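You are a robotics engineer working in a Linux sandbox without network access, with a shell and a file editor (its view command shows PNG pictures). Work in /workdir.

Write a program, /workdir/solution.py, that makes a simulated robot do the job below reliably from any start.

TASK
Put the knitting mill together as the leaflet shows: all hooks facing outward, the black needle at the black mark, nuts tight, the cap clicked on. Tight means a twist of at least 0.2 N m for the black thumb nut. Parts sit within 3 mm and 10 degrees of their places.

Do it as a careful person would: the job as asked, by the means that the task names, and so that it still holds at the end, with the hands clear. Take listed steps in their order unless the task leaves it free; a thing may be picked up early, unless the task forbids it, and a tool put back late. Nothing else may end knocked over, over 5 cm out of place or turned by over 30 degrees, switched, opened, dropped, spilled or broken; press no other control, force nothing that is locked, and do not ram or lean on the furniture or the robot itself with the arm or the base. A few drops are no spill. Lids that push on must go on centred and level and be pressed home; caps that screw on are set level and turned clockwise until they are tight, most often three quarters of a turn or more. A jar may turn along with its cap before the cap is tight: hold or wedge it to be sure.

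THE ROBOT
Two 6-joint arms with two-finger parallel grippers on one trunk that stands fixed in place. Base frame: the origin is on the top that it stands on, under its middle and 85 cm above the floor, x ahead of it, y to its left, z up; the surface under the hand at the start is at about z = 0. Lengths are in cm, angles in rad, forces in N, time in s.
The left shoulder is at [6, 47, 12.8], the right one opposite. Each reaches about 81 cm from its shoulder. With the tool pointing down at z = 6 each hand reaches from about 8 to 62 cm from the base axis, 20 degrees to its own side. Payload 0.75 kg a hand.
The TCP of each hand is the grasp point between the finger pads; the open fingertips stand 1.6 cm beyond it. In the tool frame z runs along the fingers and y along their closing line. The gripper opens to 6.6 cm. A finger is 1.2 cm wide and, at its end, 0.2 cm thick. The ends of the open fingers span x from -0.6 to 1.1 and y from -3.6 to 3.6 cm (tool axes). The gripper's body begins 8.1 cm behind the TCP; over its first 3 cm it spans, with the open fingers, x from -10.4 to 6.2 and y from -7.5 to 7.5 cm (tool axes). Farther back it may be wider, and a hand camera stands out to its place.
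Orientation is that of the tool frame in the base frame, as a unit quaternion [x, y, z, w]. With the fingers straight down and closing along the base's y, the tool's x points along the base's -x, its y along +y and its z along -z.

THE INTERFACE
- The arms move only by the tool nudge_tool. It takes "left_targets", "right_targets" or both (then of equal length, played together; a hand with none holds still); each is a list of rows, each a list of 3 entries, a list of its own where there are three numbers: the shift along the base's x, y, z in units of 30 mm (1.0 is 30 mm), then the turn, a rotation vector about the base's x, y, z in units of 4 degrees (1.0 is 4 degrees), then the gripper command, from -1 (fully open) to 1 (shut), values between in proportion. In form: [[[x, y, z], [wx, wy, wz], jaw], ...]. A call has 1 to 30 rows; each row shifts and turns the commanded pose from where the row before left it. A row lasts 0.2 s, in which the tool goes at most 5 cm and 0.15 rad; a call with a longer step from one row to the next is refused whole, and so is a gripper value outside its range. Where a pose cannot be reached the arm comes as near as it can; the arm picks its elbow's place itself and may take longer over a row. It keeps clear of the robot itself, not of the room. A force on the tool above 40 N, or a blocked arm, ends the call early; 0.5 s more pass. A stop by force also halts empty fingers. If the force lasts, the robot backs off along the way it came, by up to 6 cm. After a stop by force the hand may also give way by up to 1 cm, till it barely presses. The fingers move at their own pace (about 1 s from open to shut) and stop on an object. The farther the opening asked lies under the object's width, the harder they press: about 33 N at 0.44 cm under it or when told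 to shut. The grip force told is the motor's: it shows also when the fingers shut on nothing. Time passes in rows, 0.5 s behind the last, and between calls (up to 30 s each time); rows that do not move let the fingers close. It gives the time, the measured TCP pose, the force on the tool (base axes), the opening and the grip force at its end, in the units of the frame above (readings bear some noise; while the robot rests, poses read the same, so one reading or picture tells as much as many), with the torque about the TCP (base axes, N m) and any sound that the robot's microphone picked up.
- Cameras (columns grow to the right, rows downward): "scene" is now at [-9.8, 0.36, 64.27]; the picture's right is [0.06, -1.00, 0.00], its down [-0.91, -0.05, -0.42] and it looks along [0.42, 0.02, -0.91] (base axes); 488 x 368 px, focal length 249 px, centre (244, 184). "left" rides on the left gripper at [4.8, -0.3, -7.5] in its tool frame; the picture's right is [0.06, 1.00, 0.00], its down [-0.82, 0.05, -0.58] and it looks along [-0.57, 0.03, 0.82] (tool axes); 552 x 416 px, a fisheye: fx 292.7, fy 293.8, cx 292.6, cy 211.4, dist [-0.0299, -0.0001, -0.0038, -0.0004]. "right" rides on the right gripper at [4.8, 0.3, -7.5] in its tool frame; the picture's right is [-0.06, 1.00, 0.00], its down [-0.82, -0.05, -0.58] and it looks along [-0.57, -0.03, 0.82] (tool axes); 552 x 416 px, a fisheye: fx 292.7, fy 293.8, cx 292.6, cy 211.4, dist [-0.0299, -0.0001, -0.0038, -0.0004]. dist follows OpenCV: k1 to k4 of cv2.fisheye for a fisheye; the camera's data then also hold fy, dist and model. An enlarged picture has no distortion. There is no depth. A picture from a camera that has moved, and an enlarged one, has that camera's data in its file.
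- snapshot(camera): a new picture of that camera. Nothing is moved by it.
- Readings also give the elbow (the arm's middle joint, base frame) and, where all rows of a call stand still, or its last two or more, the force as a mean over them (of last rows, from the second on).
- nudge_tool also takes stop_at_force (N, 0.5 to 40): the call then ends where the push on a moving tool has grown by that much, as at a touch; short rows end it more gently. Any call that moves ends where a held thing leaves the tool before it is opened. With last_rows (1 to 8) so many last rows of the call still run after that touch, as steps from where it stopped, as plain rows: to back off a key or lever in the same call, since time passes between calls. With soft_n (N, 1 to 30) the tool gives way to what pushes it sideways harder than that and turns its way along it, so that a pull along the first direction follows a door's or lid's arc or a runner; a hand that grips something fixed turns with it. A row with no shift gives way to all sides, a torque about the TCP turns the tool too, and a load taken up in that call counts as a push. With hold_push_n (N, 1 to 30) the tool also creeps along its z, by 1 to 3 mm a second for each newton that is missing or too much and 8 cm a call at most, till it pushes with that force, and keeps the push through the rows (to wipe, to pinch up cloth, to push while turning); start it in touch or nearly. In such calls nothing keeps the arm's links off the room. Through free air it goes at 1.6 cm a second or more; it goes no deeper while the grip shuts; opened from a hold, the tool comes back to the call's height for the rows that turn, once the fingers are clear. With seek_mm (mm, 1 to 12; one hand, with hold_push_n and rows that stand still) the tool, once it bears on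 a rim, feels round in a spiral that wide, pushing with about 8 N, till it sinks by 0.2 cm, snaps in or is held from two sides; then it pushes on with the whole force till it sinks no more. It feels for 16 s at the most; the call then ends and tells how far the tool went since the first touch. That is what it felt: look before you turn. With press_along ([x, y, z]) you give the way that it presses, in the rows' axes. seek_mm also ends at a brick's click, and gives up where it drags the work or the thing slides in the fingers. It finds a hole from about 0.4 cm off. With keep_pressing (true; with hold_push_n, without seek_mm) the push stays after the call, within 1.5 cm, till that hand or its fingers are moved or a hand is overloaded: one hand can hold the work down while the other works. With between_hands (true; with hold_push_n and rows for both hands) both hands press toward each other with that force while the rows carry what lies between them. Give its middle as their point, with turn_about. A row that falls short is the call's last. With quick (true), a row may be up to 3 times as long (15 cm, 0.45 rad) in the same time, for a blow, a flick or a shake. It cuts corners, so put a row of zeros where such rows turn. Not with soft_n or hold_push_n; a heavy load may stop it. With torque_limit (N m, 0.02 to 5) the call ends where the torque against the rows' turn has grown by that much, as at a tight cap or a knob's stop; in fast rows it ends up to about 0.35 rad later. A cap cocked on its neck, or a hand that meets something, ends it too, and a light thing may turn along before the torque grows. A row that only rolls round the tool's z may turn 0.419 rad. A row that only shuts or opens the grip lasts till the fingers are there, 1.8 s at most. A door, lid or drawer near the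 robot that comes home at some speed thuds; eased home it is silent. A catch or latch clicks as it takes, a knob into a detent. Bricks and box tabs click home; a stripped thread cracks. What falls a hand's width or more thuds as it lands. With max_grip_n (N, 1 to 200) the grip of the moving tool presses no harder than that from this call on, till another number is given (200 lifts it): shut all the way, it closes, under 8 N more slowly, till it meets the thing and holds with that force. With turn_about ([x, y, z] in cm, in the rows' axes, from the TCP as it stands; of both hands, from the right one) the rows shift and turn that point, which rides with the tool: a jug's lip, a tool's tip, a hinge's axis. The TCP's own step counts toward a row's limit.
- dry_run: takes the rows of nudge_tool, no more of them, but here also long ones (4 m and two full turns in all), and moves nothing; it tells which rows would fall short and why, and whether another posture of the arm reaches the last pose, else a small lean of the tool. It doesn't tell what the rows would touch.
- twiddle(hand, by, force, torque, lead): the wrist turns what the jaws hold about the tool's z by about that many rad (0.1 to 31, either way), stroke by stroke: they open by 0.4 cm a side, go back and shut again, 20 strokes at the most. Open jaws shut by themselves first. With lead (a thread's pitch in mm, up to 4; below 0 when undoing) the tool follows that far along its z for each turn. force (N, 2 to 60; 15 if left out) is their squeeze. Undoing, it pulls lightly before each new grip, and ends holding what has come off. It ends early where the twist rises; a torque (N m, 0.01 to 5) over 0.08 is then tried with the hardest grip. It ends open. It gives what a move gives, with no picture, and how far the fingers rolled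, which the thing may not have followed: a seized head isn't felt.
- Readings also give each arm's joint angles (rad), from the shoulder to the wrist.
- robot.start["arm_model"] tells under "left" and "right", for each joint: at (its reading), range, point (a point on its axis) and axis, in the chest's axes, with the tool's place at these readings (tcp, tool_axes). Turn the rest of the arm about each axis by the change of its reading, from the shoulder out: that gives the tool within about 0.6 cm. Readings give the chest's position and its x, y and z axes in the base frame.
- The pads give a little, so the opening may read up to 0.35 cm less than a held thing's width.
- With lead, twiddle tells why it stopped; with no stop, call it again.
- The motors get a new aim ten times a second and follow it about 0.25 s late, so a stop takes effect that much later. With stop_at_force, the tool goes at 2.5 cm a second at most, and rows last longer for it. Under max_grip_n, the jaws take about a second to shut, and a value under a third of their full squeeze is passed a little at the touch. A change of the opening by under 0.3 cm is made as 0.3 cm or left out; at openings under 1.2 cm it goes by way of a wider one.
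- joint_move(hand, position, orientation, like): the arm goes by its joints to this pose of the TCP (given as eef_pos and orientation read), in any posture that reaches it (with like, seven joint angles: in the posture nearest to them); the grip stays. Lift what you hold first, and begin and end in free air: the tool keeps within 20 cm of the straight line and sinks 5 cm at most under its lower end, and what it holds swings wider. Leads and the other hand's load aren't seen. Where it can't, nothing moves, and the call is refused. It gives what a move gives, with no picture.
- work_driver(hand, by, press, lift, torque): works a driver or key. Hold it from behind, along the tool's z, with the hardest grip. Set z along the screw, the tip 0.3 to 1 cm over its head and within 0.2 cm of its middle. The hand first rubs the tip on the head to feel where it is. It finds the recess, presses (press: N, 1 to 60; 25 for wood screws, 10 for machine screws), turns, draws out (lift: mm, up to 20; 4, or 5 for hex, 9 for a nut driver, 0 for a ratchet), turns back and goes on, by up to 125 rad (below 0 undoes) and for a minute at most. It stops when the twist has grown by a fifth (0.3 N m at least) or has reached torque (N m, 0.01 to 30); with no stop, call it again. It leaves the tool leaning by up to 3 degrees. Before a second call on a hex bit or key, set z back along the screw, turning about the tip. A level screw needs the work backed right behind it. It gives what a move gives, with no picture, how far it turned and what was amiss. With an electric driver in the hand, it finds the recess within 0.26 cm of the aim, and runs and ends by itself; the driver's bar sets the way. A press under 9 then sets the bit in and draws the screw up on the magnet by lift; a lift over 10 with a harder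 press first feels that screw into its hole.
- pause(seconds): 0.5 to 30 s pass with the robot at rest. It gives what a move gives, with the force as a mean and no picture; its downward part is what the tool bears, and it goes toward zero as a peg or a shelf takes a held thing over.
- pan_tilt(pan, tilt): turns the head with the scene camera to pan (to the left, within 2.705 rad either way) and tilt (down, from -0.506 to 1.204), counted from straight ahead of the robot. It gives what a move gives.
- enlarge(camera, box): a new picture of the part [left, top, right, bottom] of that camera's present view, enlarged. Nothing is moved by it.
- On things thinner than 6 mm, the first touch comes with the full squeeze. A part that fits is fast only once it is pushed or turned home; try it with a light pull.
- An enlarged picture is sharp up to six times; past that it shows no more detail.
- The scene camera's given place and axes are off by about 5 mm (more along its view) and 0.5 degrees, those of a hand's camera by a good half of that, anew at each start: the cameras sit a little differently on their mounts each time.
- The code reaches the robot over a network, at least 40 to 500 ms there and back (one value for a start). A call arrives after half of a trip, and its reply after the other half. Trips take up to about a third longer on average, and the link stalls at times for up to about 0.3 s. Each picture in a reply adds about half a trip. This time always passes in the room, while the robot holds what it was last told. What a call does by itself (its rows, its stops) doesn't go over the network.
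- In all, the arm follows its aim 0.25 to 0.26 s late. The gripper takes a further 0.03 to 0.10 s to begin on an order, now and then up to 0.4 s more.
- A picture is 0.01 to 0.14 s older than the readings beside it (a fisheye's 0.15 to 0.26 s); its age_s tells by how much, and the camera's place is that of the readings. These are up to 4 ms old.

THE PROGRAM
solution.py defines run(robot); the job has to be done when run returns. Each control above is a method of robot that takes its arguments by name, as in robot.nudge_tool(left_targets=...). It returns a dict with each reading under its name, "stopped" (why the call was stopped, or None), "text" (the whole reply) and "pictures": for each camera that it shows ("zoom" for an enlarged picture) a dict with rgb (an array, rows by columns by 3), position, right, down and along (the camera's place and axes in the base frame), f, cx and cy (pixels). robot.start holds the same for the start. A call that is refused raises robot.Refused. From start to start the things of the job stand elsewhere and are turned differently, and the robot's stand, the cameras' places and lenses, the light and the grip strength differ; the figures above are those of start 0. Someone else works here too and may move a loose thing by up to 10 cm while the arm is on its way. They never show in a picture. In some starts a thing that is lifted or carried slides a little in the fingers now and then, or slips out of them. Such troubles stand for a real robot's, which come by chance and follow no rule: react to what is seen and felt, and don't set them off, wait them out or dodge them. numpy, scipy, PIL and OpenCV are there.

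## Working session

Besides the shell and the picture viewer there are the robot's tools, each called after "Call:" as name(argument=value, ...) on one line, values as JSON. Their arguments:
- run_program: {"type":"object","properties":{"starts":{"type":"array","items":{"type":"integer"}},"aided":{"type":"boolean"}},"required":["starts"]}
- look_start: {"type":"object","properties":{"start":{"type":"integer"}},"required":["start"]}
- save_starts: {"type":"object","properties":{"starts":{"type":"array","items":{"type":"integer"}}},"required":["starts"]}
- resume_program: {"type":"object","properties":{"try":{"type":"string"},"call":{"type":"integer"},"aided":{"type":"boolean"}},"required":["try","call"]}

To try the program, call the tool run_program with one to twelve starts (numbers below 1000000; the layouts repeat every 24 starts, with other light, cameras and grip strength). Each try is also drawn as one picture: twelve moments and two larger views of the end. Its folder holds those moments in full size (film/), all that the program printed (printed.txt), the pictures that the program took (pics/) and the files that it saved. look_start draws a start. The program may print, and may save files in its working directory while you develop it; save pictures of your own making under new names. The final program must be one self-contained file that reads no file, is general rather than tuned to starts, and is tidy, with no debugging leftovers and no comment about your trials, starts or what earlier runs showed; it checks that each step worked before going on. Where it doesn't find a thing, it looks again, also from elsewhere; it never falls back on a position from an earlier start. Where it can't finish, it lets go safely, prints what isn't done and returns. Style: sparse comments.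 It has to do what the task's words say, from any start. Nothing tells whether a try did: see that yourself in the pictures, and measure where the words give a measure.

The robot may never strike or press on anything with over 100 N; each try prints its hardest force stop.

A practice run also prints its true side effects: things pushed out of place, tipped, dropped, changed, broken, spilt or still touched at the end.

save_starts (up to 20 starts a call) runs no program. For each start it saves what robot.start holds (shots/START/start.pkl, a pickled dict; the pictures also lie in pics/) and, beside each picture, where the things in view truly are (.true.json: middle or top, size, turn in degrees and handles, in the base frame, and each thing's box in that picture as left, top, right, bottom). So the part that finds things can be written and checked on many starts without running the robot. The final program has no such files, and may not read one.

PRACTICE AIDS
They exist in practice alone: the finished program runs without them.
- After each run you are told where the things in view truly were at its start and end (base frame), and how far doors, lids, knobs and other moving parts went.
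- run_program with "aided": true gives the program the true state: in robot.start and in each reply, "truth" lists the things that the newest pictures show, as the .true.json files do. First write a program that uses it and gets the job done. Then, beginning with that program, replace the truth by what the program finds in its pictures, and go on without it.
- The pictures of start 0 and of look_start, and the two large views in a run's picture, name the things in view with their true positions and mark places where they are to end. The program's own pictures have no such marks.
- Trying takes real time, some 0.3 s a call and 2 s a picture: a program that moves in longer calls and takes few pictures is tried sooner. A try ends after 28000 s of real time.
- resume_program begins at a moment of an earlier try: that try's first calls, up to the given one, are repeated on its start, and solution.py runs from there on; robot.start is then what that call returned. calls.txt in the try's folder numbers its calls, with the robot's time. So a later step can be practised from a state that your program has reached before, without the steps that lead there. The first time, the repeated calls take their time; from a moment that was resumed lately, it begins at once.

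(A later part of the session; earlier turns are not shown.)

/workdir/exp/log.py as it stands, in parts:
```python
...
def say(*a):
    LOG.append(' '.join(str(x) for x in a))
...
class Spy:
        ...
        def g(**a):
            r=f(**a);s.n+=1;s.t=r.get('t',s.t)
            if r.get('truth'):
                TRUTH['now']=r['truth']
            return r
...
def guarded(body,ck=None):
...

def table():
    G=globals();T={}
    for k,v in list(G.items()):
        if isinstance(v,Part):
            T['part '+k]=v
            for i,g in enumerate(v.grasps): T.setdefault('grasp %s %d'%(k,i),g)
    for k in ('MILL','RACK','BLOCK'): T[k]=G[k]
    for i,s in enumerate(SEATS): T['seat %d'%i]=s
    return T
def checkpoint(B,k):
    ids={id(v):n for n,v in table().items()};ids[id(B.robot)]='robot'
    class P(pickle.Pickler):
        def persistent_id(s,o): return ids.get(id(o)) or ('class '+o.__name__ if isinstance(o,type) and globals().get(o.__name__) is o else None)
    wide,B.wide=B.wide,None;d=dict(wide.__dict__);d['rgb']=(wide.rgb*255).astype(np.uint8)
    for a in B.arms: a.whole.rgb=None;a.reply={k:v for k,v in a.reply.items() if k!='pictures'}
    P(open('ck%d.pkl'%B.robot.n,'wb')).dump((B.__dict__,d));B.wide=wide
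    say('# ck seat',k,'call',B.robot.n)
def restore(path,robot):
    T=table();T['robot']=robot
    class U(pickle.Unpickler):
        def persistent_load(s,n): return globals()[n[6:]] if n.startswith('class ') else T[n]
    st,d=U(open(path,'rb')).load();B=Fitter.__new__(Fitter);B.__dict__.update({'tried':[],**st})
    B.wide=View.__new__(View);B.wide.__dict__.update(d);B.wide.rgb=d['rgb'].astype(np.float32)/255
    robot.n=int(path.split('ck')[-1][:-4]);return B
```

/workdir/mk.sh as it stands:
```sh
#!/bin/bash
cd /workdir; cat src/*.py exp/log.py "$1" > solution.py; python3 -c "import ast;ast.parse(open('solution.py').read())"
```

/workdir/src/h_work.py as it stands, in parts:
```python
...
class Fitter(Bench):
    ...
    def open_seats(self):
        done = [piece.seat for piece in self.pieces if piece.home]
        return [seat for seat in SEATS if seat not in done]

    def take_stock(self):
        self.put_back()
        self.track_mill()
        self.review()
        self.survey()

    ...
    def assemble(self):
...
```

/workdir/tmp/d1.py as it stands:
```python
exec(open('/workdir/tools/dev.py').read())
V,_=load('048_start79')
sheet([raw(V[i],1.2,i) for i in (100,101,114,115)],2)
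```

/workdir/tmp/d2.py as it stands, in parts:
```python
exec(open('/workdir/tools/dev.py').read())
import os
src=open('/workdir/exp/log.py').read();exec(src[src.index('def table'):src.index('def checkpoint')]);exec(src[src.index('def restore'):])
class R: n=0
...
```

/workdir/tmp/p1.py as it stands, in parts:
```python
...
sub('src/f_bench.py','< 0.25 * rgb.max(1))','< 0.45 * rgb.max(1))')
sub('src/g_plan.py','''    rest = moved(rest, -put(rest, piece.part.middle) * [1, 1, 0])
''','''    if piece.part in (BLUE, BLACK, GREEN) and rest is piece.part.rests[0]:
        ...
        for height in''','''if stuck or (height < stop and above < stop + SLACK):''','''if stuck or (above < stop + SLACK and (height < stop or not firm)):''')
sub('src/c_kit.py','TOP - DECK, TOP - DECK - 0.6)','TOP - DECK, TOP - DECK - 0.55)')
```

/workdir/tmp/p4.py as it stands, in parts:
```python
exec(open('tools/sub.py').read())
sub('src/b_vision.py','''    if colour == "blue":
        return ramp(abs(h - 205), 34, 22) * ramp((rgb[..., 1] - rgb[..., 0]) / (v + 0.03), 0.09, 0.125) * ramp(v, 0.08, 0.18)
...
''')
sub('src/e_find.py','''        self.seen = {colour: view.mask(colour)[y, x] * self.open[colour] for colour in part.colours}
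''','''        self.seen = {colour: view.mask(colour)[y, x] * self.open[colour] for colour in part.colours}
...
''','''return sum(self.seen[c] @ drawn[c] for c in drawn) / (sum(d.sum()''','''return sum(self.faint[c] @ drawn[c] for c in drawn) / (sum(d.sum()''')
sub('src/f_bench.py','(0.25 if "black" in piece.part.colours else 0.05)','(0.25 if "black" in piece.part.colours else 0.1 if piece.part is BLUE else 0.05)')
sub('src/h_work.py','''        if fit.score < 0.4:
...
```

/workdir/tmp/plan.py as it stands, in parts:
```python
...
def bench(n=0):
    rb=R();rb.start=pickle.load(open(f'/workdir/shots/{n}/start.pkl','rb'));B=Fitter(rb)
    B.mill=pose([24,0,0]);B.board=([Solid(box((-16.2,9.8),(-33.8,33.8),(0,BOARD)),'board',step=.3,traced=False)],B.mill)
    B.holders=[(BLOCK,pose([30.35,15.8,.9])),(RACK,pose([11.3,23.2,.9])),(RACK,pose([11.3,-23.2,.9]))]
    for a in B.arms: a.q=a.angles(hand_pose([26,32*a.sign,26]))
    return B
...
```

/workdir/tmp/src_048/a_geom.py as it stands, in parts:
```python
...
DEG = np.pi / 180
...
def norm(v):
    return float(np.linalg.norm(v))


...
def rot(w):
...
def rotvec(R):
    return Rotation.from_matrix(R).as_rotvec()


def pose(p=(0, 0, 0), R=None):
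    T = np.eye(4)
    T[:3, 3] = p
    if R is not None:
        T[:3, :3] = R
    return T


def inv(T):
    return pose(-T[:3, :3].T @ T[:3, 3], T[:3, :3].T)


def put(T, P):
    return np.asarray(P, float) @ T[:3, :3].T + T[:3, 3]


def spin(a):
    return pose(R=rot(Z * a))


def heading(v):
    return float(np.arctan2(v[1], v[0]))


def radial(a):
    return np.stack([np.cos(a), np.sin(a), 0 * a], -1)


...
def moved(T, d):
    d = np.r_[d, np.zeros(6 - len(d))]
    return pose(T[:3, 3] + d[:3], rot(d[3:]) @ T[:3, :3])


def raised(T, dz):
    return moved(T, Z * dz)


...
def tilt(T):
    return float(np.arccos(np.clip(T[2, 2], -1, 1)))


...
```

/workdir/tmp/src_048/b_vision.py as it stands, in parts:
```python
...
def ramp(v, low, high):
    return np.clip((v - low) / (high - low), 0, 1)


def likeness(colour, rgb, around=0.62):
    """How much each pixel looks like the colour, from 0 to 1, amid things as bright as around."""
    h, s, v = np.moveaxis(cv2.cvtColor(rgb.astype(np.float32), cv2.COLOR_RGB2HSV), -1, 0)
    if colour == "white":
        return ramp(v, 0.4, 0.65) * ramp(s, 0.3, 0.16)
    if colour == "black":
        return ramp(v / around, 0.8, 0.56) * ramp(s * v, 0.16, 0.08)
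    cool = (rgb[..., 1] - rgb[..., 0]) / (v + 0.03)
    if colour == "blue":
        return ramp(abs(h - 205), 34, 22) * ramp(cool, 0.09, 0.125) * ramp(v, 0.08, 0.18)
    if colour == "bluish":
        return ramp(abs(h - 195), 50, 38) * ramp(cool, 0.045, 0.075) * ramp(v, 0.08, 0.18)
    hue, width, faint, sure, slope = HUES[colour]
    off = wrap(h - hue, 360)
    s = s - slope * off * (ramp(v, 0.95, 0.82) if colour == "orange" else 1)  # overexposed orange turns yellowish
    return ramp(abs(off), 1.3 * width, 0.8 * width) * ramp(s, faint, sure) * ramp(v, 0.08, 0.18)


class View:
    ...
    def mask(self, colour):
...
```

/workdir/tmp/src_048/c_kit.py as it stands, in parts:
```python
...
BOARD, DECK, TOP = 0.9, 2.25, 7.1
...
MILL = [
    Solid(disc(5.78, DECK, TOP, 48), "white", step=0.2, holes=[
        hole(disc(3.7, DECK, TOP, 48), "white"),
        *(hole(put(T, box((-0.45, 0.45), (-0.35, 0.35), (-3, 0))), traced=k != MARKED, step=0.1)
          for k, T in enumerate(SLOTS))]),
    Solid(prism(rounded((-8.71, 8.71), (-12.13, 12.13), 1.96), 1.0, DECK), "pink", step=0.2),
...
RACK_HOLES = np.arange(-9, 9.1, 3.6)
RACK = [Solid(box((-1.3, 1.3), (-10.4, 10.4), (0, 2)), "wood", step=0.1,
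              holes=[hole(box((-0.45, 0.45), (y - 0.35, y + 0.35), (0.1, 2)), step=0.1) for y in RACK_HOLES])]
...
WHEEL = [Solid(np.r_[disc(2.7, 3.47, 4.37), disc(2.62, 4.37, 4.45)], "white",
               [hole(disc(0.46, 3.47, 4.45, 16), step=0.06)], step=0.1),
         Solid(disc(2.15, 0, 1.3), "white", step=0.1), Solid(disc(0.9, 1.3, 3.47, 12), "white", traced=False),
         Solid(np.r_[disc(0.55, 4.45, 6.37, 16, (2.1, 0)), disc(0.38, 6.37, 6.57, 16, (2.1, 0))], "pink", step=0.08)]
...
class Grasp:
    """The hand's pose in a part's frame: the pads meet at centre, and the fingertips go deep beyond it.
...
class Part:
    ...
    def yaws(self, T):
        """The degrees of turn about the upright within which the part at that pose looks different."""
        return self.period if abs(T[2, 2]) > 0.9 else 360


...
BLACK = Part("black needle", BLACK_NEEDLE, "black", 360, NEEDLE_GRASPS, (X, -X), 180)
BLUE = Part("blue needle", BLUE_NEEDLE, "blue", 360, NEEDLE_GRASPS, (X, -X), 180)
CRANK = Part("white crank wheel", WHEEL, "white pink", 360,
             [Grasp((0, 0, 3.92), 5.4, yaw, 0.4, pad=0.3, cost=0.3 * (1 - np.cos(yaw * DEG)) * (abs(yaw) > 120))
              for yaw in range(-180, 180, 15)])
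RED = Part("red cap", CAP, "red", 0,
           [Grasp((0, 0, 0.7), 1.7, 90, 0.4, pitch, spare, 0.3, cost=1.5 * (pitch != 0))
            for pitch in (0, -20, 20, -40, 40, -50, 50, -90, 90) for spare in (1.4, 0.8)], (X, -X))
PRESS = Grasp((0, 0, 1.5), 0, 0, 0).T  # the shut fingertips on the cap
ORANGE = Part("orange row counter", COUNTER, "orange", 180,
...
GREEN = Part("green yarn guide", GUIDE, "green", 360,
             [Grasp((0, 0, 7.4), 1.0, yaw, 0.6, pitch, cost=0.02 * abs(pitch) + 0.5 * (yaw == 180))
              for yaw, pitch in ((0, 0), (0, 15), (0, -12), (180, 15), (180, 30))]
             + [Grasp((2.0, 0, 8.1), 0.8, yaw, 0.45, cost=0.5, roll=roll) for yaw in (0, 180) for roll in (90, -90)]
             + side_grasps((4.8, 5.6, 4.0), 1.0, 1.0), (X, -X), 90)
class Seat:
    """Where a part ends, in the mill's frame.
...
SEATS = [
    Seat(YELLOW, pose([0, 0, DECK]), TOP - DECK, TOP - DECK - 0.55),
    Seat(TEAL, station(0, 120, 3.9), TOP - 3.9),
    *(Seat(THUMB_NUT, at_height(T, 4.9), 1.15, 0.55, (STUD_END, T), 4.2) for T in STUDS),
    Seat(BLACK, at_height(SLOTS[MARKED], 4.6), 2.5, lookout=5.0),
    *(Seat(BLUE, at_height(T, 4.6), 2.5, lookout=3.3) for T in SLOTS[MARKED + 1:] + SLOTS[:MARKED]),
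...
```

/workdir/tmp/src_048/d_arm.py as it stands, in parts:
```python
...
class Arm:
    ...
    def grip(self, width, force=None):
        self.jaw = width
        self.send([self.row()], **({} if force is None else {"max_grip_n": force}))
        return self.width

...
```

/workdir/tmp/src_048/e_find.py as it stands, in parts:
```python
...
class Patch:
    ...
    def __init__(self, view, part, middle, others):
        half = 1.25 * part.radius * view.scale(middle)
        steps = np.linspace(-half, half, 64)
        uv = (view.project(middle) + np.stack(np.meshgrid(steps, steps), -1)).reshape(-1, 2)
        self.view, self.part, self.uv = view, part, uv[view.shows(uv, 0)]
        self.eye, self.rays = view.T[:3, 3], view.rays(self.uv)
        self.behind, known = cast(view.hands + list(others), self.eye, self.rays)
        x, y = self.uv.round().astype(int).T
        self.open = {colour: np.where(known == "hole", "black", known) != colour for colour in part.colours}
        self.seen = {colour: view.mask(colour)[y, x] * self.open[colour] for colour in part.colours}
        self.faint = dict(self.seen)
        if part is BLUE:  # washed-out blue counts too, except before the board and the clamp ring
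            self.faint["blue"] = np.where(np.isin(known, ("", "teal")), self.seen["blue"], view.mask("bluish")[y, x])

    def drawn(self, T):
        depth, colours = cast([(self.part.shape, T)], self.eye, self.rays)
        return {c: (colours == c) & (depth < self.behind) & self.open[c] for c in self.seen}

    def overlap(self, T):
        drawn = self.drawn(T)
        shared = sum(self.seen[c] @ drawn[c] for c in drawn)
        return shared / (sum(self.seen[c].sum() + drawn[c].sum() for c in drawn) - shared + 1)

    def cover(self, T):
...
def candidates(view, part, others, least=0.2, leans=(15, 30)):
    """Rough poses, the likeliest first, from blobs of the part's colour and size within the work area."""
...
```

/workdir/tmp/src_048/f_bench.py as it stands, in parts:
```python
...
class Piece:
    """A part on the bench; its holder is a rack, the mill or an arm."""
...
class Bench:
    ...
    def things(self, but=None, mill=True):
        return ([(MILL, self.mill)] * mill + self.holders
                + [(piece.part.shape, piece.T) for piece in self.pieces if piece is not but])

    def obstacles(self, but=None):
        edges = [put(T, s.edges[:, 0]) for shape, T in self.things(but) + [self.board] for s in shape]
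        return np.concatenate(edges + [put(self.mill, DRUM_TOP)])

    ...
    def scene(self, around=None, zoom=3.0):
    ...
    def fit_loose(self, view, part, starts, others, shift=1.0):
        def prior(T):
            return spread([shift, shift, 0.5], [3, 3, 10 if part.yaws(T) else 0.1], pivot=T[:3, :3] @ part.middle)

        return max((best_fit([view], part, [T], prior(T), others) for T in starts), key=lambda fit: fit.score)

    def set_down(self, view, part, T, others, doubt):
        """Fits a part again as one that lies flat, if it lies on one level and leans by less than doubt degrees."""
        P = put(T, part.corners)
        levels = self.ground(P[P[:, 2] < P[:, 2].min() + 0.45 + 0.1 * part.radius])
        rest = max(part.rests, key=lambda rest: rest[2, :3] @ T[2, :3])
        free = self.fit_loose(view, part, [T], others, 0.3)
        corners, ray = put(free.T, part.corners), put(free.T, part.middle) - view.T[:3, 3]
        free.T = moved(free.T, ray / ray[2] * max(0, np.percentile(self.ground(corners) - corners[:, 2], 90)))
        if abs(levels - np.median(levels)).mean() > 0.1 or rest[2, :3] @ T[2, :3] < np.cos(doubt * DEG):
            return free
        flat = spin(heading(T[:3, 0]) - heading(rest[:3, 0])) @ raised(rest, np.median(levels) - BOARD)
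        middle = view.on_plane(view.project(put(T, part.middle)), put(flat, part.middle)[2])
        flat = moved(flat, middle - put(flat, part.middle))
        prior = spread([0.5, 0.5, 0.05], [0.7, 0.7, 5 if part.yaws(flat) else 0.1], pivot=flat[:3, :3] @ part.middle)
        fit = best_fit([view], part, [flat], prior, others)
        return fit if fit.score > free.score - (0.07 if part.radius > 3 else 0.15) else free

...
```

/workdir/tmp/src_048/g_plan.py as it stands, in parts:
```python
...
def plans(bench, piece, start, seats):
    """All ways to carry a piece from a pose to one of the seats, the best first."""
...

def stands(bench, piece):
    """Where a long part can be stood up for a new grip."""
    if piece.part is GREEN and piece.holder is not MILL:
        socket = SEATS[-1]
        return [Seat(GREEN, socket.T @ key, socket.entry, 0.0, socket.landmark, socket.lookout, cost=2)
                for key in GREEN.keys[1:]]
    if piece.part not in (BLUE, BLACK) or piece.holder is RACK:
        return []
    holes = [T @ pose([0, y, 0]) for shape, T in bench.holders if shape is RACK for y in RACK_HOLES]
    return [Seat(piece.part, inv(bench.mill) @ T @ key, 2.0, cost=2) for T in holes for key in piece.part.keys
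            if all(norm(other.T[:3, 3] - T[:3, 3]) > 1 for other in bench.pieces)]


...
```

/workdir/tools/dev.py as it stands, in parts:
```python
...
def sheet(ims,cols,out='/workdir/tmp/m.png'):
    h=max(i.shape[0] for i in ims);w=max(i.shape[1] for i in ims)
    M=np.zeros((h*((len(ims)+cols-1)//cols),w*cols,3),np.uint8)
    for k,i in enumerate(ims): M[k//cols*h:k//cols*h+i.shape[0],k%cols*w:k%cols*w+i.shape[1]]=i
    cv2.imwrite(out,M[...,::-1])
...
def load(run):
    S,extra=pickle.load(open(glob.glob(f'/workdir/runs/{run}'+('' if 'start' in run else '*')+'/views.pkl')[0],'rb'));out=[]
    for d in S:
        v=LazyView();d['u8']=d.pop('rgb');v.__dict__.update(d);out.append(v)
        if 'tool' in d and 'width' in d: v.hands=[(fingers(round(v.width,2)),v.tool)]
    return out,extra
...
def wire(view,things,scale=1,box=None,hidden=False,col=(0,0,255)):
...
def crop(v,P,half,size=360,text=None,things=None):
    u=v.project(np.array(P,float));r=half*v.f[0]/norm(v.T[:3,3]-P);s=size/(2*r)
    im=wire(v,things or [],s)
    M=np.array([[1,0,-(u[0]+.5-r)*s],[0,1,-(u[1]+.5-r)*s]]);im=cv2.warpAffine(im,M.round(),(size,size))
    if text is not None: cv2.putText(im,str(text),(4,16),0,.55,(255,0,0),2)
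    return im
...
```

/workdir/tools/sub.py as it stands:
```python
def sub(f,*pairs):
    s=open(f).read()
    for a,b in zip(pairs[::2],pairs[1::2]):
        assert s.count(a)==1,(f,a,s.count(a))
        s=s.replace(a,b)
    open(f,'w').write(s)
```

```bash
cd /workdir && cat > tmp/ed1.py <<'E'
exec(open('tools/sub.py').read())
sub('src/c_kit.py',
'''              for yaw in range(-180, 180, 15)])
''','''              for yaw in range(-180, 180, 15)]
             + [Grasp((0, 0, 3.92), 5.4, yaw, 0.6, side * (81 - lean), pad=0.3, cost=2.5)
                for yaw in range(0, 360, 30) for side in (1, -1) for lean in (0, 25, 35, 45)],
             0.9 * radial(np.arange(0, 360, 30) * DEG))
''')
sub('src/f_bench.py',
'''        flat = spin(heading(T[:3, 0]) - heading(rest[:3, 0])) @ raised(rest, np.median(levels) - BOARD)
''','''        flat = spin(rotvec(T[:3, :3] @ rest[:3, :3].T)[2]) @ raised(rest, np.median(levels) - BOARD)
''')
s=open('src/g_plan.py').read()
a=s.index('def stands(')
s=s[:a]+'''def clearings(bench, piece, rest):
    """Poses, in the mill's frame, in which a piece can rest like that on an empty part of the board."""
    points = put(inv(bench.mill), bench.obstacles(piece))
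    points = points[points[:, 2] > BOARD + 0.1, :2]
    rest = moved(rest, -put(rest, piece.part.middle) * [1, 1, 0])
    for xs, ys in ((range(-6, 6), range(18, 30)), (range(-6, 6), range(-29, -17)), (range(-14, -11), range(-4, 5))):
        free, x, y = max((np.linalg.norm(points - (x, y), axis=1).min(), x, y) for x in xs for y in ys)
        for yaw in range(0, piece.part.yaws(rest) or 1, 45) if free > piece.part.radius else ():
            yield pose([x, y, 0], rot(Z * yaw * DEG)) @ rest


def stands(bench, piece):
    """Where a part that lies on its side can be stood up for a new grip."""
    if piece.part is CRANK and tilt(piece.T) > 45 * DEG:
        return [Seat(CRANK, T, 0.0, 0.1) for T in clearings(bench, piece, CRANK.rests[0])]
    if piece.part is GREEN and piece.holder is not MILL:
        socket = SEATS[-1]
        return [Seat(GREEN, socket.T @ key, socket.entry, 0.0, socket.landmark, socket.lookout, cost=2)
                for key in GREEN.keys[1:]]
    if piece.part not in (BLUE, BLACK) or piece.holder is RACK:
        return []
    holes = [T @ pose([0, y, 0]) for shape, T in bench.holders if shape is RACK for y in RACK_HOLES]
    return [Seat(piece.part, inv(bench.mill) @ T @ key, 2.0, cost=2) for T in holes for key in piece.part.keys
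            if all(norm(other.T[:3, 3] - T[:3, 3]) > 1 for other in bench.pieces)]


def free_spots(bench, piece, seat):
    """Places on the board where a piece can be laid so that further grips get it to its seat."""
    rest = max(piece.part.rests, key=lambda rest: rest[2, :3] @ piece.T[2, :3])
    if piece.part in (BLUE, BLACK, GREEN) and rest is piece.part.rests[0]:
        return []  # it would topple
    goals = [seat] + stands(bench, piece)
    return [Seat(piece.part, T, 0.0, 0.1, cost=3 + plan.cost) for T in clearings(bench, piece, rest)
            for plan in plans(bench, piece, bench.mill @ T, goals)[:1]]


'''
open('src/g_plan.py','w').write(s)
E
python3 tmp/ed1.py
cat > tmp/d3.py <<'E'
exec(open('/workdir/tools/dev.py').read())
import time
src=open('/workdir/exp/log.py').read();exec(src[src.index('def table'):src.index('def checkpoint')]);exec(src[src.index('def restore'):])
class R: n=0
B=restore('runs/048_start79/ck579.pkl',R());V,_=load('048_start79')
for p in B.pieces:
    if p.holder is None: print(p.part.name,p.middle)
t=time.time();c=candidates(V[101],CRANK,B.things(),0.05,());print(time.time()-t,len(c),[(put(r[0],CRANK.middle),len(r)) for r in c])
ims=[]
for i in (114,115,116):
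    v=V[i];t=time.time();c=candidates(v,CRANK,B.things());t1=time.time()
    for r in c[:1]:
        f=B.fit_loose(v,CRANK,r,B.things());g=B.set_down(v,CRANK,f.T,B.things(),25)
        print(i,len(r),'%.1f %.1f'%(t1-t,time.time()-t1),f.score,g.score,put(g.T,CRANK.middle),tilt(f.T)/DEG,tilt(g.T)/DEG)
        ims.append(crop(v,put(g.T,CRANK.middle),5,420,i,[(WHEEL,g.T)]))
        if i==115: T=g.T
sheet(ims,3)
pc=Piece(CRANK,T);B.pieces.append(pc)
for nm,f in (('direct',lambda:[SEATS[16]]),('stands',lambda:stands(B,pc)),('spots',lambda:free_spots(B,pc,SEATS[16]))):
    t=time.time();S=f();P=plans(B,pc,T,S) if S else []
    print(nm,len(S),'%.1f s'%(time.time()-t),[(p.arm.side,round(p.cost,2),[(round(heading(-T[:3, 0]) / DEG), round(180 - tilt(T) / DEG)) for T in (p.start @ p.grasp.T, B.mill @ p.seat.T @ p.turn @ p.grasp.T)],p.seat.T[:2,3].round()) for p in P[:4]])
E
python3 tmp/d3.py
```

```text
red cap [  3.598 -11.484   0.841]
green yarn guide [24.448 15.457  1.528]
4.94709324836731 4 [(array([9.345, 1.142, 3.533]), 20), (array([26.684, -4.141,  4.883]), 43), (array([31.672, -0.423,  4.888]), 25), (array([17.611,  3.169, 13.714]), 30)]
114 47 5.1 2.1 0.571639363400455 0.5673937840338829 [8.971 0.573 3.155] 82.04597336395368 82.07049431415356
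115 29 9.3 1.2 0.6330334484465792 0.6398709170919359 [9.047 0.551 3.016] 81.87611706039576 81.93426563345902
116 16 7.8 0.7 0.6195932341778652 0.6276200249328809 [9.025 0.553 3.042] 81.62404695356814 81.75090572233032
direct 1 0.6 s [('right', np.float64(3.99), [(-138, 36), (-2, 46)], array([-6., -7.])), ('right', np.float64(4.04), [(41, 46), (178, 36)], array([-6., -7.])), ('left', np.float64(4.08), [(-138, 36), (-2, 46)], array([-6., -7.])), ('right', np.float64(4.09), [(43, 26), (178, 56)], array([-6., -7.]))]
stands 24 3.3 s [('left', np.float64(3.24), [(42, 36), (-47, 46)], array([ 3., 29.])), ('right', np.float64(3.38), [(42, 36), (43, 46)], array([  5., -28.])), ('left', np.float64(3.54), [(-138, 36), (88, 46)], array([ 3., 29.])), ('right', np.float64(3.58), [(41, 46), (43, 36)], array([  5., -28.]))]
spots 23 59.6 s [('left', np.float64(8.96), [(-136, 3), (-47, 0)], array([ 1., 31.])), ('left', np.float64(8.99), [(-137, 26), (-47, 25)], array([ 1., 31.])), ('left', np.float64(9.03), [(-138, 36), (-47, 35)], array([ 1., 31.])), ('right', np.float64(9.14), [(-136, 3), (43, 0)], array([  3., -30.]))]
```

View /workdir/tmp/m.png

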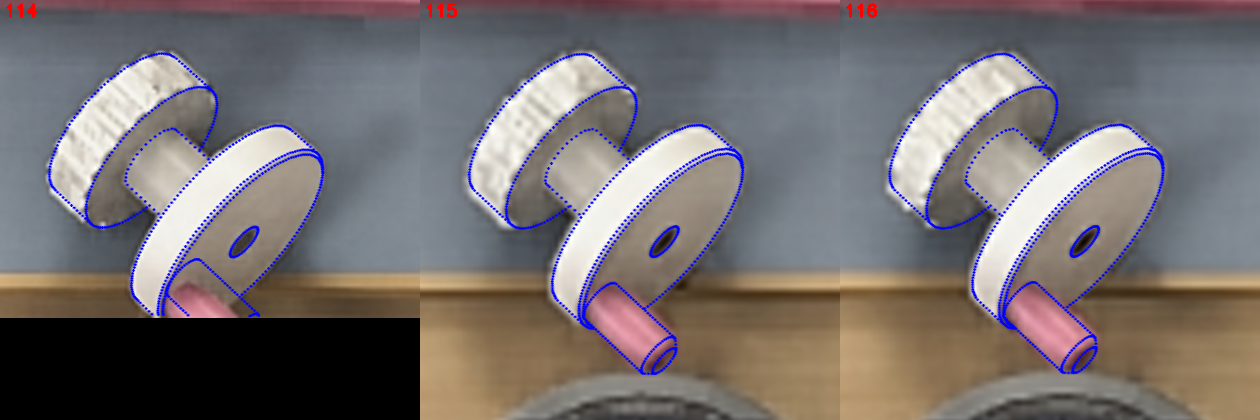

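```bash
cd /workdir && cat > tmp/ed2.py <<'E'
exec(open('tools/sub.py').read())
sub('src/b_vision.py',
'''    if colour == "black":
        return ramp(v / around''','''    if colour == "pale":
        return ramp(v, 0.25, 0.4) * ramp(s, 0.32, 0.22) * ramp(rgb[..., 2] / (rgb[..., 0] + 0.01), 1.06, 0.98)
    if colour == "black":
        return ramp(v / around''')
sub('src/e_find.py',
'''view.mask("bluish")[y, x])
''','''view.mask("bluish")[y, x])
        if part is CRANK:  # so does shaded white
            self.faint["white"] = np.maximum(self.seen["white"], view.mask("pale")[y, x])
''',
'''        shared = sum(self.seen[c] @ drawn[c] for c in drawn)
        return shared / (sum(self.seen[c].sum() + drawn[c].sum() for c in drawn) - shared + 1)
''','''        union = sum(drawn[c].sum() + self.seen[c] @ ~drawn[c] for c in drawn)
        return sum(self.faint[c] @ drawn[c] for c in drawn) / (union + 1)
''')
E
python3 tmp/ed2.py; sed -i '/^pc=Piece/,$d' tmp/d3.py; cat >> tmp/d3.py <<'E'
v=V[101]
for r in candidates(v,CRANK,B.things(),0.05,()):
    f=B.fit_loose(v,CRANK,r,B.things());print(put(f.T,CRANK.middle),f.score)
sheet([np.repeat((np.maximum(V[i].mask('pale')*.5,V[i].mask('white'))*255).astype(np.uint8)[...,None],3,2) for i in (100,101,114,115)],2)
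E
python3 tmp/d3.py
```

```text
red cap [  3.598 -11.484   0.841]
green yarn guide [24.448 15.457  1.528]
4.530200004577637 4 [(array([9.345, 1.142, 3.533]), 32), (array([31.661, -0.863,  4.883]), 26), (array([26.684, -4.141,  4.883]), 43), (array([18.02 ,  2.881, 13.714]), 35)]
114 52 4.7 2.2 0.8913531223068492 0.901025661223613 [8.983 0.571 3.129] 81.85938938738397 81.93045731545098
115 28 8.0 1.0 0.8943780197320773 0.9057970482539277 [9.047 0.551 3.016] 81.87611706039576 81.93426563345902
116 31 6.8 1.1 0.8757217917969463 0.8799492533235304 [9.025 0.553 3.042] 81.62404695356814 81.75090572233032
[8.877 0.564 3.414] 0.872401326554772
[30.493 -1.421  4.742] 0.39226420192344025
[27.138 -3.709  4.943] 0.5318077161260638
[17.852  2.468 13.787] 0.36954718450410595
```

View /workdir/tmp/m.png

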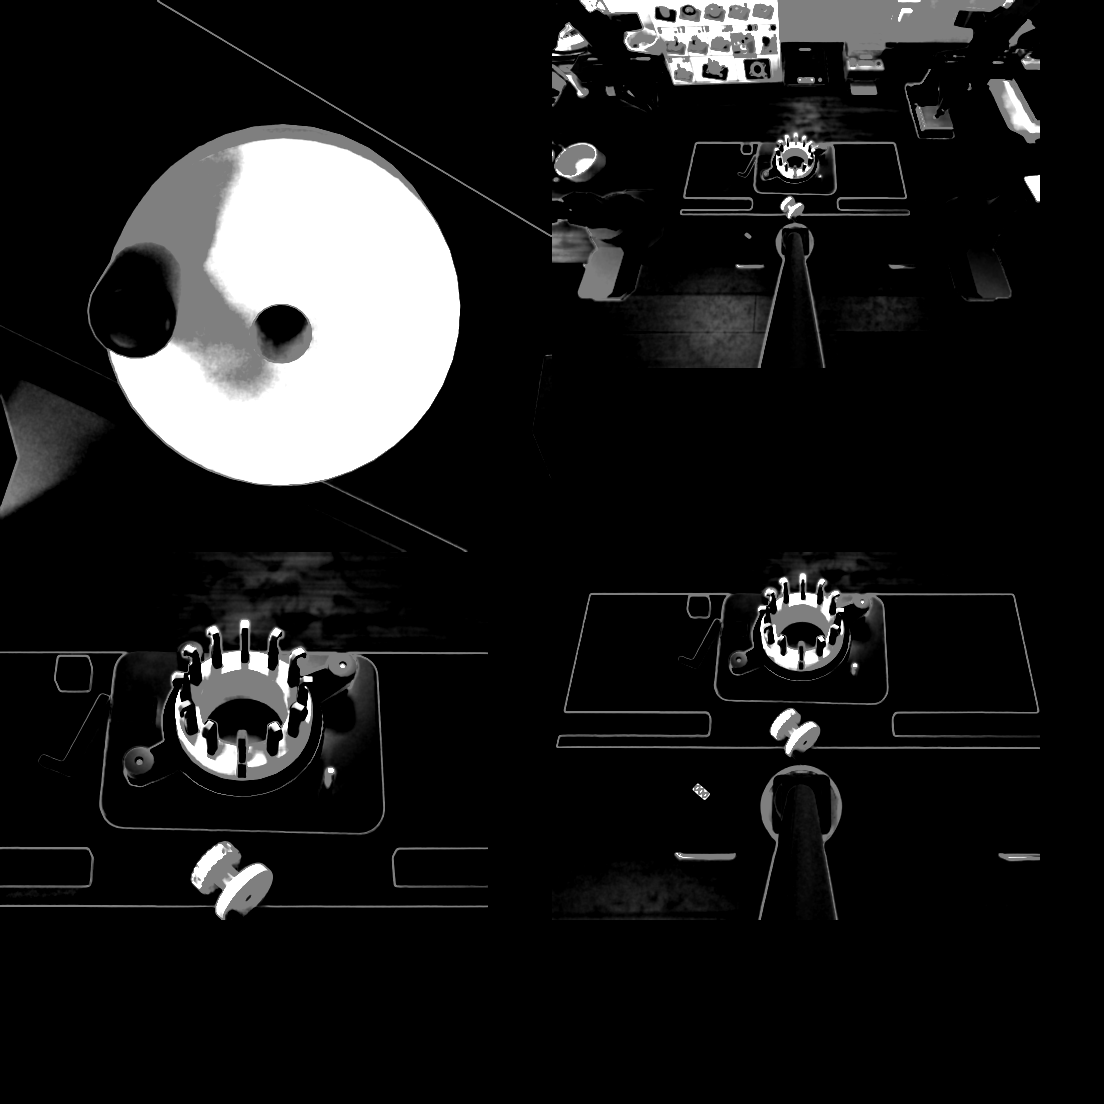

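```bash
cd /workdir && cat > exp/e40.py <<'E'
def body(B,robot):
    B.take_stock()
    B.assemble()
    say('DONE',len(B.open_seats()),'t',robot.t,'calls',robot.n)
    B.scene();B.scene(B.mill[:3,3]+4*Z,4)
run=guarded(body,'/workdir/runs/048_start79/ck562.pkl')
E
./mk.sh exp/e40.py
```

```text
(no output)
```

Call:
resume_program(try="runs/048_start79", call=562)

```text
start 79: the program ran to its end; ended at 2041 s after 581 calls; force stops 0; side effects: mill wheel is still touched; picture: runs/049_start79/film.png
truly, at the start (base frame, cm): yellow gear ring middle [22.8, 37.4, 1.3], turned 39.0 degrees; teal clamp ring middle [24.8, -24.0, 1.4], turned -50.0 degrees; black hook needle middle [11.1, 21.4, 4.5], turned 180.0 degrees; blue hook needle middle [11.0, 17.8, 4.5], turned 180.0 degrees; blue hook needle middle [11.0, 14.2, 4.5], turned 180.0 degrees; blue hook needle middle [11.0, -14.2, 4.5], turned 180.0 degrees; blue hook needle middle [11.0, -17.8, 4.5], turned 180.0 degrees; blue hook needle middle [11.0, -21.4, 4.5], turned 180.0 degrees; blue hook needle middle [11.0, -25.0, 4.5], turned 180.0 degrees; blue hook needle middle [11.0, -28.6, 4.5], turned 180.0 degrees; blue hook needle middle [11.0, -32.2, 4.5], turned 180.0 degrees; blue hook needle middle [11.1, 32.2, 4.5], turned 180.0 degrees; blue hook needle middle [11.1, 28.6, 4.5], turned 180.0 degrees; blue hook needle middle [11.1, 25.0, 4.5], turned 180.0 degrees; white crank wheel middle [10.9, -2.8, 4.2], turned -90.0 degrees; green yarn guide middle [24.6, 15.3, 1.5], turned -111.0 degrees
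truly, at the end (base frame, cm): yellow gear ring middle [23.7, -0.1, 3.0], turned -46.0 degrees; teal clamp ring middle [23.7, 0.1, 4.4], turned -61.0 degrees; black hook needle middle [18.6, 0.1, 8.1], turned 179.0 degrees; blue hook needle middle [26.4, 4.2, 8.1], turned 59.0 degrees; blue hook needle middle [28.2, 2.4, 8.1], turned 29.0 degrees; blue hook needle middle [28.8, -0.1, 8.1], turned -2.0 degrees; blue hook needle middle [28.0, -2.7, 8.1], turned -31.0 degrees; blue hook needle middle [26.1, -4.4, 8.1], turned -62.0 degrees; blue hook needle middle [23.6, -5.1, 8.1], turned -91.0 degrees; blue hook needle middle [21.1, -4.4, 8.1], turned -121.0 degrees; blue hook needle middle [19.3, -2.5, 8.1], turned -151.0 degrees; blue hook needle middle [19.5, 2.6, 8.1], turned 149.0 degrees; blue hook needle middle [21.3, 4.4, 8.1], turned 118.0 degrees; blue hook needle middle [23.9, 5.0, 8.1], turned 89.0 degrees; white crank wheel middle [27.4, 28.9, 5.1], turned -123.0 degrees; green yarn guide middle [24.5, 15.2, 1.5], turned -112.0 degrees
Traceback (most recent call last):
  File "solution.py", line 1939, in run
    try: body(B,robot)
         ~~~~^^^^^^^^^
  File "solution.py", line 1971, in body
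    B.assemble()
    ~~~~~~~~~~^^
  File "solution.py", line 1877, in assemble
    raise Trouble(f"the {seat.part.name} could not be fitted")
<run_path>.Trouble: the white crank wheel could not be fitted
```

```bash
cd /workdir && grep -vE 'review|scene\]' runs/049_start79/log.txt | cut -c1-230 | head -90
```

```text
  track 0.72 [-0.  0.  0. -0.  0. -0.]
  rack 0.81 [ 11.18 -22.95] 
  rack 0.74 [11.23 23.42] 
  spot white crank wheel 0.82 [8.82 0.58 3.52]
  spot white crank wheel 0.07 [9.25 3.53 3.41]
  spot red cap 0.96 [  3.54 -11.44   1.07]
  spot orange row counter 0.36 [19.96 -3.85  3.43]
  spot green yarn guide 0.90 [24.49 15.48  1.46]
white crank wheel [115.1  23.7  29.2 -27.9 -93.4 100.6]
red cap [  35.8 -121.5    8.4   70.2   67.3   67.5]
green yarn guide [280.7 128.3  15.3 -77.4 -54.9  54.1]
# ck seat 16 call 576
  meets robot
  meets robot
  meets robot
  meets robot
  meets robot
  meets robot
  meets robot
  meets robot
  meets robot
  meets robot
  meets robot
  meets robot
  meets robot
  meets robot
  meets robot
  meets robot
  meets robot
  meets robot
  meets robot
  meets robot
  meets robot
  meets robot
== 16 white crank wheel left cost 4.83 t 1022.9 call 599  yaw/lean [(39, 27), (178, 56)]
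   [10 white crank wheel]
  leaning 0.71 against 0.71
  rival 0.40 against 0.71
  inspect 0.71 0.30 0.93 [-0.1 -1.2  2.2 -0.9 -1.7 -1.2]
    sink 0.9 [[-0.1, -0.4, 10.2]] [-0.2  0.4  0.3]
!! the left hand met something on its way down t 1070.6 call 604 [['left hand out of reach, approached as far as the arm can: row 2 (row 2: the arm would meet'], []]
# ck seat 16 call 604
  track 0.72 [-0.  0.  0. -0.  0. -0.]
  rack 0.81 [ 11.18 -22.95] 
  rack 0.72 [11.23 23.42] 
  spot white crank wheel 0.81 [8.8  0.58 3.6 ]
  spot white crank wheel 0.08 [10.01  1.94  3.18]
  spot red cap 0.96 [  3.54 -11.43   1.08]
  spot orange row counter 0.32 [19.27 -3.87  3.41]
  spot green yarn guide 0.90 [24.5  15.47  1.43]
white crank wheel [115.   23.7  29.7 -27.9 -93.6 100.4]
red cap [  35.8 -121.6    8.4   70.2   67.3   67.5]
green yarn guide [280.7 128.2  15.3 -77.4 -54.9  54. ]
# ck seat 16 call 619
  meets robot
  meets robot
  meets robot
  meets robot
  meets robot
  meets robot
  meets robot
  meets robot
  meets robot
  meets robot
  meets robot
  meets robot
  meets robot
  meets robot
  meets robot
  meets robot
  meets robot
  meets robot
  meets robot
  meets robot
  meets robot
  meets robot
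  meets robot
  meets robot
  meets robot
  meets robot
  meets robot
  meets robot
  meets robot
== 16 white crank wheel left cost 9.23 t 1082.8 call 649 staged yaw/lean [(-137, 10), (-47, 0)]
   [21 white crank wheel]
  leaning 0.81 against 0.81
  inspect 0.81 0.43 0.98 [-0.3 -0.1 -0.   4.7  4.6 -1.2]
    sink 0.9 [[1.3, -1.3, 9.2]] [-0.2  0.3 -0.2]
    sink 0.0 [[0.9, -1.4, 1.4]] [-0.   0.1 -0. ]
    sink 0.0 [[1.0, -1.4, 1.3]] [ 0.3 -0.3  0.1]
```

```bash
cd /workdir && grep -vE 'review|scene\]|meets robot|  rack|track' runs/049_start79/log.txt | cut -c1-230 | sed -n 32,150p
```

```text
    sink 0.0 [[0.9, -1.4, 1.4]] [-0.   0.1 -0. ]
    sink 0.0 [[1.0, -1.4, 1.3]] [ 0.3 -0.3  0.1]
    sink 0.0 [[1.0, 0.5, -2.0]] [ 0.4 -0.1 -0.4]
  at grasp [ 0.8  1.9 -3.3  0.1 -0.2  0. ]
  width 5.23 [ 0.6  1.7 -3.4  0.1 -0.2  0. ]
   [22 wide]
   [23 white crank wheel]
   mill 0.65 n 7 [-0.5  1.4 -0.1  0.1  0.4  0.4]
  in hand 0.71 0.23 [-0.2 -0.9  0.1 -0.  -0.5  1.3] slid 0.71 [-0.2 -1.   0.1 -0.  -0.5  1.4] width 5.23
!! the mill is not where it was t 1169.7 call 662 [[], []]
# ck seat 16 call 662
    sink 0.5 [[0.2, -0.0, 4.4]] [ 0.1  0.2 -0.1]
    sink 0.0 [[-0.4, -0.7, 0.3]] [ 0.1 -0.1  0. ]
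    sink 0.0 [[0.9, 0.0, -0.5]] [ 0.1  0.1 -0.1]
    sink 0.0 [[0.4, 0.5, -2.3]] [ 0.1 -0.  -0.1]
   lower 1.70 [ 1.1  0.3 16.4 -0.1 -0.1 -0.2] [1.0, -2.9, 3.5] []
   lower 0.60 [ 0.5 -0.7  6.5 -0.2 -0.2 -0. ] [0.1, -3.0, 4.7] []
   lower 0.00 [ 0.2 -0.9  0.9 -0.2 -0.2 -0. ] [1.6, -4.6, 8.2] []
   lower -0.30 [ 0.3 -0.9  0.8 -0.2 -0.2 -0.1] [1.5, -4.0, 12.4] []
  spot white crank wheel 0.79 [8.88 0.53 3.43]
  spot white crank wheel 0.08 [11.76  1.99  3.54]
  spot red cap 0.96 [  3.55 -11.44   1.07]
  spot orange row counter 0.32 [19.04 -3.77  3.36]
  spot green yarn guide 0.89 [24.52 15.46  1.41]
white crank wheel [115.4  23.2  29.6 -70.2 -88.7 129.4]
red cap [  35.8 -121.5    8.4   70.2   67.3   67.5]
green yarn guide [280.5 127.9  15.3 -77.5 -54.7  53.9]
# ck seat 16 call 686
== 16 white crank wheel left cost 8.95 t 1200.4 call 713 staged yaw/lean [(-135, 3), (-32, 0)]
   [34 white crank wheel]
  leaning 0.76 against 0.71
  rival 0.36 against 0.71
  inspect 0.71 0.32 0.98 [-0.6 -0.3  0.5 -1.5 -1.3  0.2]
    sink 0.9 [[0.0, 0.6, 9.1]] [-0.2 -0.1 -0.1]
    sink 0.0 [[-0.2, -0.7, -0.6]] [-0.2 -0.   0. ]
  at grasp [ 0.5  0.1  0.4 -0.2 -0.1 -0.3]
  width 5.23 [ 0.3  0.5 -1.9  0.   0.1 -0.1]
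   [35 wide]
   [36 white crank wheel]
   mill 0.92 n 16 [-0.  -0.1  0.1  0.  -0.2 -0.2]
  in hand 0.67 0.21 [-0.1 -0.6 -0.  -0.5 -0.6  0.1] slid 0.67 [-0.  -0.6 -0.  -0.5 -0.6  0.1] width 5.23
!! the mill is not where it was t 1291.4 call 724 [[], []]
# ck seat 16 call 724
    sink 0.5 [[0.7, -0.2, 5.3]] [ 0.1  0.  -0.2]
    sink 0.0 [[0.7, 0.9, 0.1]] [ 0.1 -0.  -0.3]
    sink 0.0 [[0.8, 0.9, -1.2]] [0.2 0.1 0.1]
    sink 0.0 [[0.5, -0.8, -1.3]] [-0.1 -0.3 -0.2]
    sink 0.0 [[-0.1, -0.7, -1.2]] [-0.4 -0.  -0.2]
    sink 0.0 [[-0.2, -0.2, -1.7]] [ 0.1 -0.3 -0.2]
   lower 1.70 [ 0.1  1.9 16.6  0.3 -0.1  0.3] [-0.2, -2.1, 4.8] []
   lower 0.60 [-0.6  1.8  6.   0.3 -0.1 -0. ] [0.5, -1.6, 5.3] []
   lower 0.00 [ 0.1  2.6  0.7  0.2 -0.1 -0.1] [0.7, -3.5, 9.6] []
   lower -0.30 [ 0.   2.6  0.7  0.2 -0.1  0.3] [-1.0, 10.8, 6.4] []
  spot white crank wheel 0.80 [8.84 0.84 3.54]
  spot white crank wheel 0.07 [10.66  2.3   4.16]
  spot red cap 0.95 [  3.55 -11.44   1.05]
  spot orange row counter 0.36 [19.28 -3.87  3.39]
  spot green yarn guide 0.89 [24.51 15.45  1.41]
white crank wheel [115.3  26.4  29.5 -28.6 -94.  100.9]
red cap [  35.8 -121.5    8.4   70.2   67.3   67.5]
green yarn guide [280.5 127.8  15.3 -77.5 -54.6  53.9]
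# ck seat 16 call 750
== 16 white crank wheel right cost 9.37 t 1324.7 call 781 staged yaw/lean [(-136, 9), (43, 0)]
   [47 white crank wheel]
  leaning 0.81 against 0.83
  inspect 0.82 0.44 0.99 [ 1.5  0.1 -1.7  4.5  5.2 -1.5]
    sink 0.9 [[-0.1, -1.0, 9.1]] [-0.2 -0.1  0.1]
    sink 0.0 [[0.6, -0.1, 1.0]] [ 0.   0.1 -0.1]
  at grasp [-0.2  0.2  0.1  0.2 -0.2  0. ]
  width 5.26 [-1.1 -0.2 -1.3 -0.   0.   0. ]
   [48 wide]
   [49 white crank wheel]
   mill 0.00 n 0 [0. 0. 0. 0. 0. 0.]
  in hand 0.71 0.28 [-0.9 -0.3 -0.6 -0.5  0.3  0.2] slid 0.71 [-0.9 -0.3 -0.6 -0.5  0.3  0.1] width 5.26
!! the mill is not where it was t 1414.0 call 793 [[], []]
# ck seat 16 call 793
    sink 0.5 [[0.2, -0.5, 4.2]] [-0.2 -0.3 -0.2]
    sink 0.0 [[0.5, -1.1, 0.0]] [-0.2 -0.2 -0. ]
    sink 0.0 [[-0.5, -1.0, -2.6]] [ 0.2 -0.   0.4]
    sink 0.0 [[-1.1, -0.8, -2.8]] [ 0.1 -0.1 -0.4]
    sink 0.0 [[-0.9, -0.7, -2.7]] [ 0.1 -0.1 -0.1]
    sink 0.0 [[-0.8, -0.3, -2.4]] [ 0.2 -0.1 -0.1]
   lower 1.70 [-0.4 -0.6 18.7  0.1  0.1 -0.1] [-0.8, 1.1, 4.5] []
   lower 0.60 [ 0.8 -0.3  6.7  0.1 -0.1 -0.2] [-0.3, 2.0, 5.0] []
   lower 0.00 [ 0.9 -0.8  1.4  0.1 -0.1 -0.2] [0.1, 2.2, 5.0] []
   lower -0.30 [ 0.8 -0.5  0.2  0.  -0.1 -0.2] [-1.7, -13.3, 3.2] []
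  spot white crank wheel 0.81 [8.91 0.67 3.63]
  spot white crank wheel 0.09 [11.23  1.91  3.51]
  spot red cap 0.95 [  3.55 -11.44   1.05]
  spot orange row counter 0.35 [19.64 -3.51  3.37]
  spot green yarn guide 0.89 [24.49 15.45  1.44]
white crank wheel [115.9  25.   30.  -27.7 -94.4 101.1]
red cap [  35.8 -121.5    8.4   70.2   67.3   67.5]
green yarn guide [280.5 127.7  15.3 -77.5 -54.6  53.9]
# ck seat 16 call 820
== 16 white crank wheel right cost 9.60 t 1454.0 call 854 staged yaw/lean [(44, 10), (88, 0)]
   [60 white crank wheel]
  leaning 0.75 against 0.74
  rival 0.75 against 0.74
  inspect 0.74 0.32 0.97 [ 1.6 -0.2 -0.3 -1.8 -2.3 -0.6]
    sink 0.9 [[-0.3, -1.2, 8.5]] [ 0.   0.1 -0.2]
    sink 0.0 [[-0.0, -1.2, 0.4]] [ 0.1  0.1 -0.1]
    sink 0.0 [[0.2, 0.7, 0.0]] [-0.  -0.  -0.1]
  at grasp [ 0.3 -0.1  0.5  0.1 -0.1  0. ]
  width 5.3 [ 0.1 -0.4 -0.9 -0.1 -0.1 -0.1]
   [61 wide]
   [62 white crank wheel]
   mill 0.78 n 77 [ 2.8 -0.8  2.  -0.2  0.1 -0.3]
  in hand 0.75 0.34 [ 0.2  0.   0.6  0.3 -0.1  0.2] slid 0.75 [ 0.2  0.   0.6  0.3 -0.1  0.2] width 5.3
!! the mill is not where it was t 1543.0 call 866 [[], []]
# ck seat 16 call 866
    sink 0.5 [[-0.6, -0.1, 4.4]] [-0.2  0.2 -0.1]
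    sink 0.0 [[-1.4, -0.6, -1.1]] [-0.2  0.2 -0. ]
    sink 0.0 [[-0.7, -0.1, -2.6]] [ 0.2  0.1 -0. ]
    sink 0.0 [[-0.1, 0.1, -2.9]] [ 0.   0.  -0.1]
    sink 0.0 [[-0.2, 0.5, -0.9]] [ 0.   0.1 -0.2]
   lower 1.70 [ 0.  -0.4 17.1  0.1 -0.   0.1] [-0.2, 1.5, 5.7] []
   lower 0.60 [ 0.5  0.4  7.1  0.1 -0.1 -0.1] [0.5, 2.2, 4.7] []
   lower 0.00 [ 0.7 -0.3  0.8 -0.  -0.1 -0.2] [-1.6, 2.2, 5.7] []
```

```bash
cd /workdir && grep -vE 'review|scene\]|meets robot|  rack|track|sink|spot|^(white|red|green)' runs/049_start79/log.txt | cut -c1-200 | tail -32; cat > tmp/d1.py <<'E'
exec(open('/workdir/tools/dev.py').read())
V,_=load('049_start79')
I=[i for i,v in enumerate(V) if v.tag.startswith('white')]
print(I)
sheet([cv2.putText(cv2.resize(wire(V[i],[(WHEEL,V[i].T0)],1),(440,440)),str(i),(4,16),0,.55,(255,0,0),2) for i in I[:3]+I[-3:]],3)
E
python3 tmp/d1.py
```

```text
  in hand 0.73 0.29 [-0.7 -0.2 -0.1  0.1 -0.1  0.4] slid 0.74 [-0.7 -0.2 -0.1  0.1 -0.1  0.4] width 5.26
!! the mill is not where it was t 1918.0 call 1071 [[], []]
# ck seat 16 call 1071
   lower 1.70 [ 1.   0.3 16.5  0.1 -0.1  0.2] [0.2, -2.3, 4.2] []
   lower 0.60 [ 0.6  0.3  5.2  0.1  0.2 -0.1] [1.1, -3.8, 4.4] []
   lower 0.00 [ 0.5  0.1  0.7  0.   0.1 -0. ] [0.7, -3.5, 7.5] []
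   lower -0.30 [-0.7 -0.4 -1.  -0.2  0.1  0.1] [0.2, -0.8, 10.5] []
# ck seat 16 call 1093
== 16 white crank wheel left cost 10.73 t 1946.5 call 1132 staged yaw/lean [(-134, 2), (-32, 0)]
   [112 white crank wheel]
  leaning 0.75 against 0.71
  rival 0.35 against 0.70
  inspect 0.70 0.31 0.97 [-0.7 -0.4  1.3 -1.2 -1.   0.2]
  at grasp [ 0.4  0.5  0.8 -0.  -0.1  0.2]
  width 5.23 [ 0.5  0.4  0.4 -0.1 -0.2  0.2]
   [113 wide]
   [114 white crank wheel]
   mill 0.95 n 18 [ 0.   0.2 -0.2 -0.1 -0.2 -0.1]
  in hand 0.64 0.19 [ 0.2 -1.1 -0.2 -0.4 -0.2  0.1] slid 0.65 [ 0.7 -0.6 -0.2 -0.2 -0.4  0.1] width 5.23
!! the mill is not where it was t 2040.2 call 1143 [[], []]
# ck seat 16 call 1143
Traceback (most recent call last):
  File "solution.py", line 1939, in run
    try: body(B,robot)
         ~~~~^^^^^^^^^
  File "solution.py", line 1971, in body
    B.assemble()
    ~~~~~~~~~~^^
  File "solution.py", line 1877, in assemble
    raise Trouble(f"the {seat.part.name} could not be fitted")
<run_path>.Trouble: the white crank wheel could not be fitted

[10, 21, 23, 34, 36, 47, 49, 60, 62, 73, 75, 86, 88, 99, 101, 112, 114]
```

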